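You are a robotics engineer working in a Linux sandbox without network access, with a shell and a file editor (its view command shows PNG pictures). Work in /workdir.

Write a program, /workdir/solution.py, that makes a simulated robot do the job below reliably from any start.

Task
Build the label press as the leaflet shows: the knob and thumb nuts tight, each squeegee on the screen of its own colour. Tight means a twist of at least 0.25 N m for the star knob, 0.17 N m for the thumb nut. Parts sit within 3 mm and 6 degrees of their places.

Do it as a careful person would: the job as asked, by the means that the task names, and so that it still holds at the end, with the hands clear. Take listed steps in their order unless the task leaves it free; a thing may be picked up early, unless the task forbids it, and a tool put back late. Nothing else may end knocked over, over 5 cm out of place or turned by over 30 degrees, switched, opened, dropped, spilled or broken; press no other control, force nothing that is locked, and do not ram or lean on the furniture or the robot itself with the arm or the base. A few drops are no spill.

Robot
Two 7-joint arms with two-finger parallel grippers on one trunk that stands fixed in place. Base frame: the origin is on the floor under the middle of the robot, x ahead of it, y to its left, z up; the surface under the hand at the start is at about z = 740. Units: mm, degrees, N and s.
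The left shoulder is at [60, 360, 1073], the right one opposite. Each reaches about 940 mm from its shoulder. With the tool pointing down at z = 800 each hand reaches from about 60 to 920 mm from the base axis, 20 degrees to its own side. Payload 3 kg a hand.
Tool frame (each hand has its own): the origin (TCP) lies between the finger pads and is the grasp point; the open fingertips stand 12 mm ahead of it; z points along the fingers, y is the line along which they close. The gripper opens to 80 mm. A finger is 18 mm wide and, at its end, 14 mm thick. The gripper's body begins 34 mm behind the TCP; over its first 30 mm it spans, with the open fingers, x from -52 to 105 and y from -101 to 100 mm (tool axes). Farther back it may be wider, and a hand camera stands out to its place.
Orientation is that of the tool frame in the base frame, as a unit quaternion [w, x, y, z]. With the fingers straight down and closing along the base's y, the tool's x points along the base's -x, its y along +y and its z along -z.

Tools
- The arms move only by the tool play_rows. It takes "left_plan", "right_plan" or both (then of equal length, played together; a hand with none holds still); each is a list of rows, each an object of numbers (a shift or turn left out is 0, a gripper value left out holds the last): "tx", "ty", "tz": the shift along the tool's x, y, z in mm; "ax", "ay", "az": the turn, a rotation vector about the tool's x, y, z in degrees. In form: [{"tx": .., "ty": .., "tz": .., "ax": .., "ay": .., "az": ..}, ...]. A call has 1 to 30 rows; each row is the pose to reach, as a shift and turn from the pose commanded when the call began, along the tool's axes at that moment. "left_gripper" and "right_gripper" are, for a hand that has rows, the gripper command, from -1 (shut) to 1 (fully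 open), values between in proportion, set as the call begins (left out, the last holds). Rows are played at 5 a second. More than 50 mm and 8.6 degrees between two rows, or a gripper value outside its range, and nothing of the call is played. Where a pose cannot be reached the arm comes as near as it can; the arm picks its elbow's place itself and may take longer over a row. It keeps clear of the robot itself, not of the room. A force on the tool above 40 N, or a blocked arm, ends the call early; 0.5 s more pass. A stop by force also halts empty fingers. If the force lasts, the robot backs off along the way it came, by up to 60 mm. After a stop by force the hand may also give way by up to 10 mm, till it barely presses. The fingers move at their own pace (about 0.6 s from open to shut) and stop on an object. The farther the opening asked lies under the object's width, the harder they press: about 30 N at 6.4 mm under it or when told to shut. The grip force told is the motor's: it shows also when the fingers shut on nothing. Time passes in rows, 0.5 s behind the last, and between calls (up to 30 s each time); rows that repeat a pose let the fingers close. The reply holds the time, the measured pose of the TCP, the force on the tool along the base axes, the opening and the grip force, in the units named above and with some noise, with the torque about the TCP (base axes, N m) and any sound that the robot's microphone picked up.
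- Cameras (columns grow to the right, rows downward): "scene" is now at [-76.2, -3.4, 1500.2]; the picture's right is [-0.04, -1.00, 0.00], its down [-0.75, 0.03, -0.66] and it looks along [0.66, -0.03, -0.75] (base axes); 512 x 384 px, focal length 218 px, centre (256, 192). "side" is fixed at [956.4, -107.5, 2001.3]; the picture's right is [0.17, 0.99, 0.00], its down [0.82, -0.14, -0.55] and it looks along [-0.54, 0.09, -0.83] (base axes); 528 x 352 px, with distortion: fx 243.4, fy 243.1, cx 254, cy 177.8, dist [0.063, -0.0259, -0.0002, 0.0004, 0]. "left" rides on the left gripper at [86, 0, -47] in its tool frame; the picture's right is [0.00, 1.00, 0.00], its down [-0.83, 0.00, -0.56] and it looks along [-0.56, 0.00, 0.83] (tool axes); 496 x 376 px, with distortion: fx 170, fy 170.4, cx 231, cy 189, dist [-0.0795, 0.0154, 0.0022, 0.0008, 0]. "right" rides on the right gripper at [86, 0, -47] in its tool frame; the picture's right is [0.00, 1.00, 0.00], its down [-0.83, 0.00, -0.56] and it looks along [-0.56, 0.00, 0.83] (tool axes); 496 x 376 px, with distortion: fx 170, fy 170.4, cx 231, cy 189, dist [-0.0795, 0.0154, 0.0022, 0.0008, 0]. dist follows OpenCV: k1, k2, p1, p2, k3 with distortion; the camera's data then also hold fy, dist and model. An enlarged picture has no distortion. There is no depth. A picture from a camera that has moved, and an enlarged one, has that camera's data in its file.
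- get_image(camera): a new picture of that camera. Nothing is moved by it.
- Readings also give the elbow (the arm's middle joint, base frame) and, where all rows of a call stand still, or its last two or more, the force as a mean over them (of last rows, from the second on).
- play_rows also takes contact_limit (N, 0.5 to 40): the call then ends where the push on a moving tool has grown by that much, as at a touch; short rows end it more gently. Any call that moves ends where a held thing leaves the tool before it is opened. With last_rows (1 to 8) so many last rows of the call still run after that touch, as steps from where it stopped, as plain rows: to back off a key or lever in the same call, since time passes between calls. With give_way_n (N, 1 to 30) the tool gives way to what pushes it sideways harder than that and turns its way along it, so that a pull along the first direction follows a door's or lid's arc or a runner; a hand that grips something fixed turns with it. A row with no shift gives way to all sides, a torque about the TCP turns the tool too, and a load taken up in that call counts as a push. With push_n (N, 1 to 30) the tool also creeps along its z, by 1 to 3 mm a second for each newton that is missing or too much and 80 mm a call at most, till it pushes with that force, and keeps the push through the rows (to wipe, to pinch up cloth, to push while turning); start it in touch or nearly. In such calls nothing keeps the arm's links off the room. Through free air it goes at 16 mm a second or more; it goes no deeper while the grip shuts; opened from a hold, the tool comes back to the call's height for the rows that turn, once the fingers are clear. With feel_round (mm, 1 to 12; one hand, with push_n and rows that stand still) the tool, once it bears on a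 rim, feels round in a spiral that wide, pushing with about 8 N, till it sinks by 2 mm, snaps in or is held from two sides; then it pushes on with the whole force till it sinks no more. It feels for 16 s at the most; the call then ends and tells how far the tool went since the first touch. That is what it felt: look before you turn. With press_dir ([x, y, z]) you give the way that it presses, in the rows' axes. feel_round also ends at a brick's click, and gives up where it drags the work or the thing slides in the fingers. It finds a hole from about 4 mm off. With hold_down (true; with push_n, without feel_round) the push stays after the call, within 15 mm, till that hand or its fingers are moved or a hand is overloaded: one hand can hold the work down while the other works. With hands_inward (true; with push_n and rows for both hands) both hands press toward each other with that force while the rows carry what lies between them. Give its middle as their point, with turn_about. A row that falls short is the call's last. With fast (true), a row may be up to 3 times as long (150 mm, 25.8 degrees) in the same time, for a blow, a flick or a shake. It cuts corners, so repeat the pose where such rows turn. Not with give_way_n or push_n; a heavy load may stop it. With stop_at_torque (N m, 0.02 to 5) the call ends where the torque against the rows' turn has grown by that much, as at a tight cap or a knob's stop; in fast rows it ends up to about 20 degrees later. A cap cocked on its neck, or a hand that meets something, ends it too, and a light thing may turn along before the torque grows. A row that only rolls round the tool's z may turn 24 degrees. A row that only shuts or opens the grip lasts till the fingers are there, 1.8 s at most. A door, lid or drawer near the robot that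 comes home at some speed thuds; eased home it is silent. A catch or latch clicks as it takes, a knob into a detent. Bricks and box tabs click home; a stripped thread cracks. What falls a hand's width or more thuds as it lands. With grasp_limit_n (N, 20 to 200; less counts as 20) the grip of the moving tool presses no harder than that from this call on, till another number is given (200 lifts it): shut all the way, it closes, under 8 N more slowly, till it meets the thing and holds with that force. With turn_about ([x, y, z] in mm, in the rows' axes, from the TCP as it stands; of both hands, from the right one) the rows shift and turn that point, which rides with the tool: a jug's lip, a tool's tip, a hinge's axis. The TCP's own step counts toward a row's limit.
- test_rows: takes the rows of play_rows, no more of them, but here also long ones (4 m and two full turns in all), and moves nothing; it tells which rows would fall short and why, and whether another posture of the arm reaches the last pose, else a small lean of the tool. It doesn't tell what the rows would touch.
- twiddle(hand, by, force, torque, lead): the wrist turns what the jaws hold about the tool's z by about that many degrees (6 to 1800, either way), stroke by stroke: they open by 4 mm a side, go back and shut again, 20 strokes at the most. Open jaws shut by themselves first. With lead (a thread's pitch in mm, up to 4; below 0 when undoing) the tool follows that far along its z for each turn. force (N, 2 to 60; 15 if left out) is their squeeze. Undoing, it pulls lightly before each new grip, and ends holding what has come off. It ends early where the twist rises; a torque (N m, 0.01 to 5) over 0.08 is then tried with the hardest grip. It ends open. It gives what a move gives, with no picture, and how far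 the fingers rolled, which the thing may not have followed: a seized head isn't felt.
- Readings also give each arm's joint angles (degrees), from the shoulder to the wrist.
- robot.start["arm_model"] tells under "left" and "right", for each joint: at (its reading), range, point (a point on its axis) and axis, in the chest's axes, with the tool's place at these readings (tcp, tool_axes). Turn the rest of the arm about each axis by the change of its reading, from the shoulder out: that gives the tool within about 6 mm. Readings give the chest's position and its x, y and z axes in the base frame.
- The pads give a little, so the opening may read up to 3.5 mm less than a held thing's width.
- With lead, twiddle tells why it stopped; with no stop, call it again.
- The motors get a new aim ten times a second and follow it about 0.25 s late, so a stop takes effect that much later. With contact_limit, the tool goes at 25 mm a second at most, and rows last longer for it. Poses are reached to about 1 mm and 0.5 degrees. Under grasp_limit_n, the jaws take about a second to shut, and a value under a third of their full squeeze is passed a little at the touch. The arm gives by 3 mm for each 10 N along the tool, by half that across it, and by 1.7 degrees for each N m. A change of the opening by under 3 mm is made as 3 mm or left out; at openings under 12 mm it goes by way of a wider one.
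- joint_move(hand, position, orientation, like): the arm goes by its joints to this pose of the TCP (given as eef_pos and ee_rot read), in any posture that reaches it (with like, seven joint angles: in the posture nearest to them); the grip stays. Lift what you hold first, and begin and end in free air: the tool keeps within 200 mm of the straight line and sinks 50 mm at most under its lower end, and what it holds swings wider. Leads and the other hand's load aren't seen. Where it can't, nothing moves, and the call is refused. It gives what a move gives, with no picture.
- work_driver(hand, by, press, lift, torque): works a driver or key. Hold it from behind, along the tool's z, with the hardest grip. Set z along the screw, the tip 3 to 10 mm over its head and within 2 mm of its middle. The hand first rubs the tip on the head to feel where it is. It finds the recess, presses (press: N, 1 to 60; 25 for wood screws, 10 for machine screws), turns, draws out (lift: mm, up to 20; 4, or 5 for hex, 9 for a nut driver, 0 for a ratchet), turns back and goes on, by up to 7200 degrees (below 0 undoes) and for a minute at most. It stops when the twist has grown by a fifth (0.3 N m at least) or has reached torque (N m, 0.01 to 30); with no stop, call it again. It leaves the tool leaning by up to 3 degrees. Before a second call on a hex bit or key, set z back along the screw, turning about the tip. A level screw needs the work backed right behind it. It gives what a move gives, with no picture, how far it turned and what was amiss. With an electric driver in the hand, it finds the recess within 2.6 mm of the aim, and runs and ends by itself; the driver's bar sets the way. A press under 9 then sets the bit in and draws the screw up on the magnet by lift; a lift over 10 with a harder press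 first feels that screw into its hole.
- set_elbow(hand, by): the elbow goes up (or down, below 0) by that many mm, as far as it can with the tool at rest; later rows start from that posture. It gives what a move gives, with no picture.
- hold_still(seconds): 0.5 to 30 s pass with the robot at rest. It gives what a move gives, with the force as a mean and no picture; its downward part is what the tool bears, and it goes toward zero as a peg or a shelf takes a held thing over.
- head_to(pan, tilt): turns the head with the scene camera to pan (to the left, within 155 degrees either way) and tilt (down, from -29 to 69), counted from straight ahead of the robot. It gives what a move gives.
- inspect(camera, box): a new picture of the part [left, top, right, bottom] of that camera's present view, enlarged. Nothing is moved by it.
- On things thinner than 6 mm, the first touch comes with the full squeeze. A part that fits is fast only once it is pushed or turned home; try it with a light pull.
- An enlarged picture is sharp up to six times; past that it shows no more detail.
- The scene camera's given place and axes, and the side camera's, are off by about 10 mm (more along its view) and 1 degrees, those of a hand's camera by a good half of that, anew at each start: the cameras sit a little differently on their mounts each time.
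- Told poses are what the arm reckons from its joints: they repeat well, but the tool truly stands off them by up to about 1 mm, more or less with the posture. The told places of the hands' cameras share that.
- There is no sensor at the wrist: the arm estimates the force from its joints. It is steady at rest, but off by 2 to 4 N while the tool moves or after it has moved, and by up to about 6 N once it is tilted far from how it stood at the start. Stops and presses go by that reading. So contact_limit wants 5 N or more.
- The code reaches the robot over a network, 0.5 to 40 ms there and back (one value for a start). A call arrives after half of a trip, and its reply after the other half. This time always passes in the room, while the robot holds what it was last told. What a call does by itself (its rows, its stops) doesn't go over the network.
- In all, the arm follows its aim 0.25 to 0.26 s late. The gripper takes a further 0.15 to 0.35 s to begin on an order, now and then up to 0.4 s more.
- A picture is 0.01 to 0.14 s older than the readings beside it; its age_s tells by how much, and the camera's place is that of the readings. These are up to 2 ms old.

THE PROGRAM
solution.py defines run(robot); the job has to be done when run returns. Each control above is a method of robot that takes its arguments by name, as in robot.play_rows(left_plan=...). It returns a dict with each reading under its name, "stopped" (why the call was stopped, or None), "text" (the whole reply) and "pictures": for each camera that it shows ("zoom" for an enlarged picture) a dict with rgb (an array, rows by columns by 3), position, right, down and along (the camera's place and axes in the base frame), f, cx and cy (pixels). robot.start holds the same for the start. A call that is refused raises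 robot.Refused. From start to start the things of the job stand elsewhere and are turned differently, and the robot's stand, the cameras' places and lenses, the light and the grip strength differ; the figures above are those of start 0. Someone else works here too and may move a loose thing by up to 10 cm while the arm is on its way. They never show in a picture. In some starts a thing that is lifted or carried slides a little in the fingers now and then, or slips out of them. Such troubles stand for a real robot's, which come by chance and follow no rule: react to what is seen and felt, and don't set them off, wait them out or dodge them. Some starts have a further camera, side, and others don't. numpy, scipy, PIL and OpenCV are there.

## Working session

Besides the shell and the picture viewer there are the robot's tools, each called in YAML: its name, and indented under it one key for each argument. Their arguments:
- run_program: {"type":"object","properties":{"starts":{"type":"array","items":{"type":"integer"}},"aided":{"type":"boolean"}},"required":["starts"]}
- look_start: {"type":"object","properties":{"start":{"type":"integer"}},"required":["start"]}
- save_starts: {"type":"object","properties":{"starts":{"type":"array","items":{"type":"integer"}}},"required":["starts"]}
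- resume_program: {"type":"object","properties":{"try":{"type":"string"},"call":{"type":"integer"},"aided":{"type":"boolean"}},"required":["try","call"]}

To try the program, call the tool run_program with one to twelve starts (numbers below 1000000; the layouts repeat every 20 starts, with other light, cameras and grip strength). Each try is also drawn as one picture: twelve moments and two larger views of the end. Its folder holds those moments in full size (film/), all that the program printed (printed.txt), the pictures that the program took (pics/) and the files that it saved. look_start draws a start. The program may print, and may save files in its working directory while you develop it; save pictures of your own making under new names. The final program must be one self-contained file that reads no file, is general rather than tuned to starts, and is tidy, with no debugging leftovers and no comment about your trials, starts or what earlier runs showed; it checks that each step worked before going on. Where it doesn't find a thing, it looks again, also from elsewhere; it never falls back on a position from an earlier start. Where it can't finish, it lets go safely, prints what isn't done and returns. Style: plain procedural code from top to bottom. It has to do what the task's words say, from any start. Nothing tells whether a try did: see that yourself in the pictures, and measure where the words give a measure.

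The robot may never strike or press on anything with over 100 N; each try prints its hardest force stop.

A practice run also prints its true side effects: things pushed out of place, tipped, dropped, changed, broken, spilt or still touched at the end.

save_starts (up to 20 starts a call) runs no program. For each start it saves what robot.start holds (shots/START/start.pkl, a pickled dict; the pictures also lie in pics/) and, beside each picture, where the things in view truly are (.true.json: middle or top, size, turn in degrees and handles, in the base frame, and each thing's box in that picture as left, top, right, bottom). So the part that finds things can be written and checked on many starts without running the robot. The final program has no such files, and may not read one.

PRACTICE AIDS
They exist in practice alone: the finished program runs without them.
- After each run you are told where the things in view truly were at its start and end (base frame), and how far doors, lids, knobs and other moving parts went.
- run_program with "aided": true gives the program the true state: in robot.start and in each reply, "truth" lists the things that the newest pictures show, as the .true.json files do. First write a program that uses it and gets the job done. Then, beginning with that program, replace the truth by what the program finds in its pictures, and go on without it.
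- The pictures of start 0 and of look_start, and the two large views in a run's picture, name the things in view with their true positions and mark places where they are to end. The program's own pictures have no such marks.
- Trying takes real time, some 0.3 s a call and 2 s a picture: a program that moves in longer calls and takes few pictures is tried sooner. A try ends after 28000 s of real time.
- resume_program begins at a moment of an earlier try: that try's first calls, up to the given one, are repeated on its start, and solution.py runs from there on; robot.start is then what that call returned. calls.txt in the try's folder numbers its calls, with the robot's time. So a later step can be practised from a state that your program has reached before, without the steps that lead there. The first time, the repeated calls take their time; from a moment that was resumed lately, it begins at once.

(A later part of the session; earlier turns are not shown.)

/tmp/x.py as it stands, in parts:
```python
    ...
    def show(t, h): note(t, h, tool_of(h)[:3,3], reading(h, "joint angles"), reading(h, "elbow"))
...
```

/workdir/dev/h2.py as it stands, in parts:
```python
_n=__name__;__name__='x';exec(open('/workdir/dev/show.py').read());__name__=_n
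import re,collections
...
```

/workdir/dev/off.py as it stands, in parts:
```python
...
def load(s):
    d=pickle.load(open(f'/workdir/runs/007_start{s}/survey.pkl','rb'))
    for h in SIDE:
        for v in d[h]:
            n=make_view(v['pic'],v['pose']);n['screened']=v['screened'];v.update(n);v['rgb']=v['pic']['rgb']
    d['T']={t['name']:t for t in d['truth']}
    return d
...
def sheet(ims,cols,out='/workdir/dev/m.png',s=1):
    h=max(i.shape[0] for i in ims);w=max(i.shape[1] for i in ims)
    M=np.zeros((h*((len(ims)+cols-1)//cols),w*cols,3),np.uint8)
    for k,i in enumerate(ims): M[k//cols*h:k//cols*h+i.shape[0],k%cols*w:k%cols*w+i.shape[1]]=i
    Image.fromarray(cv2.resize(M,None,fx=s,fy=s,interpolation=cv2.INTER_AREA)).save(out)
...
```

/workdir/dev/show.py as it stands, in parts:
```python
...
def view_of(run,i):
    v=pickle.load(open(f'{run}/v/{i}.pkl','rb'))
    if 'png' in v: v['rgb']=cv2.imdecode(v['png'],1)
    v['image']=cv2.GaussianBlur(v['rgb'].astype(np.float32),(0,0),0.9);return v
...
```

run_program:
  starts: [1,3,6,15]
  aided: true

```text
start 1: the program ran to its end; ended at 555 s after 387 calls; force stops 0; side effects: none; picture: runs/022_start1/film.png
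truly, at the start (base frame, mm): press base middle [674.0, -4.0, 793.0], turned -75.0 degrees; label platen middle [718.0, -407.0, 771.0], turned -90.0 degrees; spacer tube middle [627.0, -416.0, 764.0], turned -90.0 degrees; brass ring middle [544.0, -195.0, 754.0], turned -90.0 degrees; white collar middle [544.0, -265.0, 753.0], turned -90.0 degrees; cross hub middle [672.0, -261.0, 764.0], turned -90.0 degrees; lock pin middle [547.0, -415.0, 774.0], turned -90.0 degrees; black label screen middle [695.0, 423.0, 762.0], turned -91.0 degrees; black label squeegee middle [648.0, 210.0, 769.0], turned -1.0 degrees; red label screen middle [693.0, 305.0, 762.0], turned -91.0 degrees; red label squeegee middle [728.0, 209.0, 769.0], turned -1.0 degrees; yellow label screen middle [529.0, 426.0, 762.0], turned -91.0 degrees; yellow label squeegee middle [488.0, 213.0, 769.0], turned -1.0 degrees; blue label screen middle [527.0, 308.0, 762.0], turned -91.0 degrees; blue label squeegee middle [568.0, 211.0, 769.0], turned -1.0 degrees; star knob middle [538.0, -340.0, 759.0], turned -90.0 degrees
truly, at the end (base frame, mm): press base middle [674.0, -4.0, 793.0], turned -75.0 degrees; label platen middle [719.0, -399.0, 770.0], turned -92.0 degrees; spacer tube middle [614.0, -401.0, 762.0], turned -84.0 degrees; brass ring middle [544.0, -195.0, 754.0], turned -90.0 degrees; white collar middle [544.0, -265.0, 753.0], turned -90.0 degrees; cross hub middle [672.0, -261.0, 764.0], turned -90.0 degrees; lock pin middle [547.0, -415.0, 774.0], turned -94.0 degrees; black label screen middle [695.0, 423.0, 762.0], turned -91.0 degrees; black label squeegee middle [646.0, 230.0, 761.0], turned -4.0 degrees; red label screen middle [693.0, 305.0, 762.0], turned -91.0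 degrees; red label squeegee middle [727.0, 209.0, 769.0], turned -2.0 degrees; yellow label screen middle [529.0, 426.0, 762.0], turned -91.0 degrees; yellow label squeegee middle [489.0, 213.0, 769.0], turned -1.0 degrees; blue label screen middle [527.0, 308.0, 762.0], turned -91.0 degrees; blue label squeegee middle [567.0, 212.0, 769.0], turned -1.0 degrees; star knob middle [557.0, -338.0, 759.0], turned -91.0 degrees
Not done: platen, spacer, ring, hub, pin, collar, knob, red screen, yellow screen, black screen, blue screen, red nut, yellow nut, black nut, blue nut

start 3: the program ran to its end; ended at 569 s after 392 calls; force stops 0; side effects: none; picture: runs/022_start3/film.png
truly, at the start (base frame, mm): press base middle [604.0, 9.0, 793.0], turned -83.0 degrees; label platen middle [730.0, -422.0, 771.0], turned -92.0 degrees; spacer tube middle [640.0, -429.0, 764.0], turned -92.0 degrees; brass ring middle [562.0, -206.0, 754.0], turned -92.0 degrees; white collar middle [560.0, -276.0, 753.0], turned -92.0 degrees; cross hub middle [688.0, -276.0, 764.0], turned -92.0 degrees; lock pin middle [560.0, -427.0, 774.0], turned -92.0 degrees; black label screen middle [724.0, 450.0, 762.0], turned -90.0 degrees; black label squeegee middle [680.0, 236.0, 769.0], turned 0.0 degrees; red label screen middle [723.0, 332.0, 762.0], turned -90.0 degrees; red label squeegee middle [760.0, 235.0, 769.0], turned 0.0 degrees; yellow label screen middle [558.0, 451.0, 762.0], turned -90.0 degrees; yellow label squeegee middle [520.0, 237.0, 769.0], turned 0.0 degrees; blue label screen middle [557.0, 333.0, 762.0], turned -90.0 degrees; blue label squeegee middle [600.0, 236.0, 769.0], turned 0.0 degrees; star knob middle [552.0, -351.0, 759.0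], turned -92.0 degrees
truly, at the end (base frame, mm): press base middle [604.0, 9.0, 793.0], turned -83.0 degrees; label platen middle [745.0, -421.0, 770.0], turned -93.0 degrees; spacer tube middle [664.0, -413.0, 764.0], turned -96.0 degrees; brass ring middle [562.0, -206.0, 754.0], turned -92.0 degrees; white collar middle [560.0, -276.0, 753.0], turned -92.0 degrees; cross hub middle [688.0, -276.0, 764.0], turned -92.0 degrees; lock pin middle [561.0, -427.0, 774.0], turned -14.0 degrees; black label screen middle [724.0, 450.0, 762.0], turned -90.0 degrees; black label squeegee middle [679.0, 236.0, 769.0], turned 0.0 degrees; red label screen middle [723.0, 332.0, 762.0], turned -90.0 degrees; red label squeegee middle [759.0, 235.0, 769.0], turned 0.0 degrees; yellow label screen middle [558.0, 451.0, 762.0], turned -90.0 degrees; yellow label squeegee middle [521.0, 237.0, 769.0], turned 0.0 degrees; blue label screen middle [557.0, 333.0, 762.0], turned -90.0 degrees; blue label squeegee middle [599.0, 237.0, 769.0], turned 0.0 degrees; star knob middle [573.0, -349.0, 759.0], turned -91.0 degrees
Not done: platen, spacer, ring, hub, pin, collar, knob, red screen, yellow screen, black screen, blue screen, red nut, yellow nut, black nut, blue nut

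start 6: the program ran to its end; ended at 505 s after 349 calls; force stops 0; side effects: none; picture: runs/022_start6/film.png
truly, at the start (base frame, mm): press base middle [621.0, 47.0, 793.0], turned -72.0 degrees; label platen middle [721.0, -434.0, 771.0], turned -89.0 degrees; spacer tube middle [632.0, -446.0, 764.0], turned -89.0 degrees; brass ring middle [541.0, -229.0, 754.0], turned -89.0 degrees; white collar middle [543.0, -299.0, 753.0], turned -89.0 degrees; cross hub middle [671.0, -290.0, 764.0], turned -89.0 degrees; lock pin middle [552.0, -448.0, 774.0], turned -89.0 degrees; black label screen middle [706.0, 449.0, 762.0], turned -94.0 degrees; black label squeegee middle [648.0, 239.0, 769.0], turned -4.0 degrees; red label screen middle [698.0, 331.0, 762.0], turned -94.0 degrees; red label squeegee middle [728.0, 233.0, 769.0], turned -4.0 degrees; yellow label screen middle [540.0, 461.0, 762.0], turned -94.0 degrees; yellow label squeegee middle [489.0, 250.0, 769.0], turned -4.0 degrees; blue label screen middle [532.0, 343.0, 762.0], turned -94.0 degrees; blue label squeegee middle [569.0, 244.0, 769.0], turned -4.0 degrees; star knob middle [540.0, -374.0, 759.0], turned -89.0 degrees
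truly, at the end (base frame, mm): press base middle [621.0, 47.0, 793.0], turned -72.0 degrees; label platen middle [685.0, -412.0, 771.0], turned -86.0 degrees; spacer tube middle [632.0, -456.0, 762.0], turned -118.0 degrees; brass ring middle [541.0, -229.0, 754.0], turned -89.0 degrees; white collar middle [543.0, -299.0, 753.0], turned -89.0 degrees; cross hub middle [671.0, -290.0, 764.0], turned -89.0 degrees; lock pin middle [552.0, -449.0, 774.0], turned 179.0 degrees; black label screen middle [706.0, 449.0, 762.0], turned -94.0 degrees; black label squeegee middle [649.0, 239.0, 769.0], turned -4.0 degrees; red label screen middle [698.0, 332.0, 762.0], turned -94.0 degrees; red label squeegee middle [727.0, 234.0, 769.0], turned -4.0 degrees; yellow label screen middle [540.0, 461.0, 762.0], turned -94.0 degrees; yellow label squeegee middle [488.0, 250.0, 769.0], turned -5.0 degrees; blue label screen middle [532.0, 343.0, 762.0], turned -94.0 degrees; blue label squeegee middle [569.0, 244.0, 769.0], turned -4.0 degrees; star knob middle [553.0, -374.0, 759.0], turned -89.0 degrees
Not done: platen, spacer, ring, hub, pin, collar, knob, red screen, yellow screen, black screen, blue screen, red nut, yellow nut, black nut, blue nut

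start 15: the program ran to its end; ended at 538 s after 368 calls; force stops 0; side effects: none; picture: runs/022_start15/film.png
truly, at the start (base frame, mm): press base middle [602.0, 25.0, 793.0], turned -65.0 degrees; label platen middle [732.0, -418.0, 771.0], turned -86.0 degrees; spacer tube middle [643.0, -435.0, 764.0], turned -86.0 degrees; brass ring middle [542.0, -222.0, 754.0], turned -86.0 degrees; white collar middle [547.0, -291.0, 753.0], turned -86.0 degrees; cross hub middle [674.0, -277.0, 764.0], turned -86.0 degrees; lock pin middle [563.0, -441.0, 774.0], turned -86.0 degrees; black label screen middle [698.0, 426.0, 762.0], turned -95.0 degrees; black label squeegee middle [636.0, 217.0, 769.0], turned -5.0 degrees; red label screen middle [687.0, 309.0, 762.0], turned -95.0 degrees; red label squeegee middle [716.0, 210.0, 769.0], turned -5.0 degrees; yellow label screen middle [532.0, 441.0, 762.0], turned -95.0 degrees; yellow label squeegee middle [477.0, 231.0, 769.0], turned -5.0 degrees; blue label screen middle [522.0, 323.0, 762.0], turned -95.0 degrees; blue label squeegee middle [556.0, 224.0, 769.0], turned -5.0 degrees; star knob middle [547.0, -367.0, 759.0], turned -86.0 degrees
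truly, at the end (base frame, mm): press base middle [602.0, 25.0, 793.0], turned -65.0 degrees; label platen middle [741.0, -418.0, 770.0], turned -85.0 degrees; spacer tube middle [645.0, -432.0, 762.0], turned -60.0 degrees; brass ring middle [541.0, -222.0, 754.0], turned -86.0 degrees; white collar middle [547.0, -291.0, 753.0], turned -86.0 degrees; cross hub middle [674.0, -277.0, 764.0], turned -86.0 degrees; lock pin middle [563.0, -441.0, 774.0], turned -41.0 degrees; black label screen middle [698.0, 426.0, 762.0], turned -95.0 degrees; black label squeegee middle [637.0, 217.0, 769.0], turned -6.0 degrees; red label screen middle [687.0, 309.0, 762.0], turned -95.0 degrees; red label squeegee middle [717.0, 209.0, 769.0], turned -5.0 degrees; yellow label screen middle [532.0, 441.0, 762.0], turned -95.0 degrees; yellow label squeegee middle [478.0, 231.0, 769.0], turned -5.0 degrees; blue label screen middle [522.0, 323.0, 762.0], turned -95.0 degrees; blue label squeegee middle [556.0, 224.0, 769.0], turned -4.0 degrees; star knob middle [569.0, -367.0, 759.0], turned -86.0 degrees
Not done: platen, spacer, ring, hub, pin, collar, knob, red screen, yellow screen, black screen, blue screen, red nut, yellow nut, black nut, blue nut
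```

```bash
cd /workdir; grep -h "DROP\|trouble" runs/022_*/log.txt | sed 's/.*DROP //; s/array//; s/\[[0-9]*, [0-9]*, .*//' | tr '\n' ';' | tr -s ' '; cat dev/show.py | head -30; cd dev; python3 - <<'E'
_n=__name__;__name__='x';exec(open('/workdir/dev/show.py').read());__name__=_n
ims=[]
for run in sorted(glob.glob('/workdir/runs/022_*')):
    for d in pickle.load(open(run+'/drops.pkl','rb')):
        if d['truth'] and d['truth']['tilt']<5 and 'pin' not in d['name']: continue
        v=view_of(run,d['near'][1]); im=cv2.resize(v['rgb'],None,fx=.5,fy=.5,interpolation=cv2.INTER_AREA)
        cv2.putText(im,run.split('start')[1]+d['name']+str(d['truth'] and d['truth']['tilt']),(3,14),0,0.5,(255,255,0),1); ims.append(im)
sheet(ims,6)
E
```

```text
platen 54 (([ 0.7 , 6.91, 21. ]), 66, -92.0) ;pin 0 (([-1.05, -0.56, 25. ]), 0, -94.0) ;knob 45 (([18.68, 1.57, 10. ]), 0, -91.0) ;spacer 43 (([-14.42, 14.14, 13. ]), 90, -84.0) ;red nut 38 None ;black nut 36 None ;red squeegee 0 (([-1.15, 0.41, 20. ]), 0, -2.0) ;blue squeegee 0 (([-1.11, 0.56, 20. ]), 0, -1.0) ;yellow squeegee 0 (([ 0.97, 0.11, 20. ]), 0, -1.0) ;black squeegee 0 (([-2.61, 20.16, 12. ]), 106, -4.0) ;platen 42 (([ 9.6, 0.4, 21. ]), 66, -85.0) ;pin 0 (([ 0.29, 0.4 , 25. ]), 0, -41.0) ;knob 49 (([22.01, -0.16, 10. ]), 0, -86.0) ;spacer 54 (([ 2.23, 3.18, 13. ]), 90, -60.0) ;black nut 45 None ;red squeegee 0 (([ 1.36, -2.17, 20. ]), 0, -5.0) ;blue squeegee 0 (([ 0.08, -1.36, 20. ]), 0, -4.0) ;yellow squeegee 0 (([ 1.97, -0.8 , 20. ]), 0, -5.0) ;black squeegee 0 (([ 1.12, -1.16, 20. ]), 0, -6.0) ;platen 55 (([14.51, 1.31, 21. ]), 66, -93.0) ;pin 0 (([-0.06, 0.47, 25. ]), 0, -14.0) ;knob 53 (([20.29, 2.47, 10. ]), 0, -91.0) ;spacer 37 (([23.66, 15.9 , 15. ]), 0, -96.0) ;red nut 46 None ;black nut 45 None ;red squeegee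 0 (([-0.42, -0.43, 20. ]), 0, 0.0) ;blue squeegee 0 (([-0.51, 0.66, 20. ]), 0, 0.0) ;yellow squeegee 0 (([ 1.74, -0.18, 20. ]), 0, 0.0) ;black squeegee 0 (([-0.9 , 0.15, 20. ]), 0, 0.0) ;pin 0 (([ 0.84, -1.3 , 25. ]), 0, 179.0) ;knob 43 (([13.65, -0.91, 10. ]), 0, -89.0) ;spacer 41 (([ 0.86, -10.67, 13. ]), 90, -118.0) ;red nut 48 None ;[210|331] trouble black nut the right hand was stopped in row 5 (right hand): the held thing left the tool; the commanded pose is now the measured one;red squeegee 0 (([-0.69, -0.28, 20. ]), 0, -4.0) ;blue squeegee 0 (([ 1. , -0.47, 20. ]), 0, -4.0) ;yellow squeegee 0 (([ 0.08, -0.04, 20. ]), 0, -5.0) ;black squeegee 0 (([ 0.85, 0.19, 20. ]), 0, -4.0) ;exec(open('/workdir/dev/off.py').read())
def fits_of(run):
    f=open(f'{run}/fits.pkl','rb');F=[]
    while True:
        try: F.append(pickle.load(f))
        except EOFError: return F
def view_of(run,i):
    v=pickle.load(open(f'{run}/v/{i}.pkl','rb'))
    if 'png' in v: v['rgb']=cv2.imdecode(v['png'],1)
    v['image']=cv2.GaussianBlur(v['rgb'].astype(np.float32),(0,0),0.9);return v
def rundir(a): return sorted(glob.glob(f'/workdir/runs/{a}' if '_' in a else f'/workdir/runs/{a}_*'))[0]
if __name__=='__main__':
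    run=rundir(sys.argv[1]);F=fits_of(run);ims=[];k=float(sys.argv[2]);cols=int(sys.argv[3])
    for a in sys.argv[4:]:
        i=int(a.rstrip('r'));v=view_of(run,i)
        im=cv2.resize(v['rgb'],None,fx=k,fy=k,interpolation=cv2.INTER_CUBIC)
        last={f['kind']:f for f in F if i in f['ids']}
        for f,c in zip(last.values() if a[-1]!='r' else [],[(255,0,255),(0,255,0),(0,255,255),(255,255,0)]*5):
            j=f['ids'].index(i);w=dict(v,screened=f['screened'][j],pose=f['poses'][j])
            draw(w,f['solids'],f['pose'],max(0.7,7/scale_of(w,f['pose'][:3,3])),f['others'],k,im,c)
        cv2.putText(im,str(i),(5,20),0,0.6,(255,255,0),2);ims.append(im)
    sheet(ims,cols)
```

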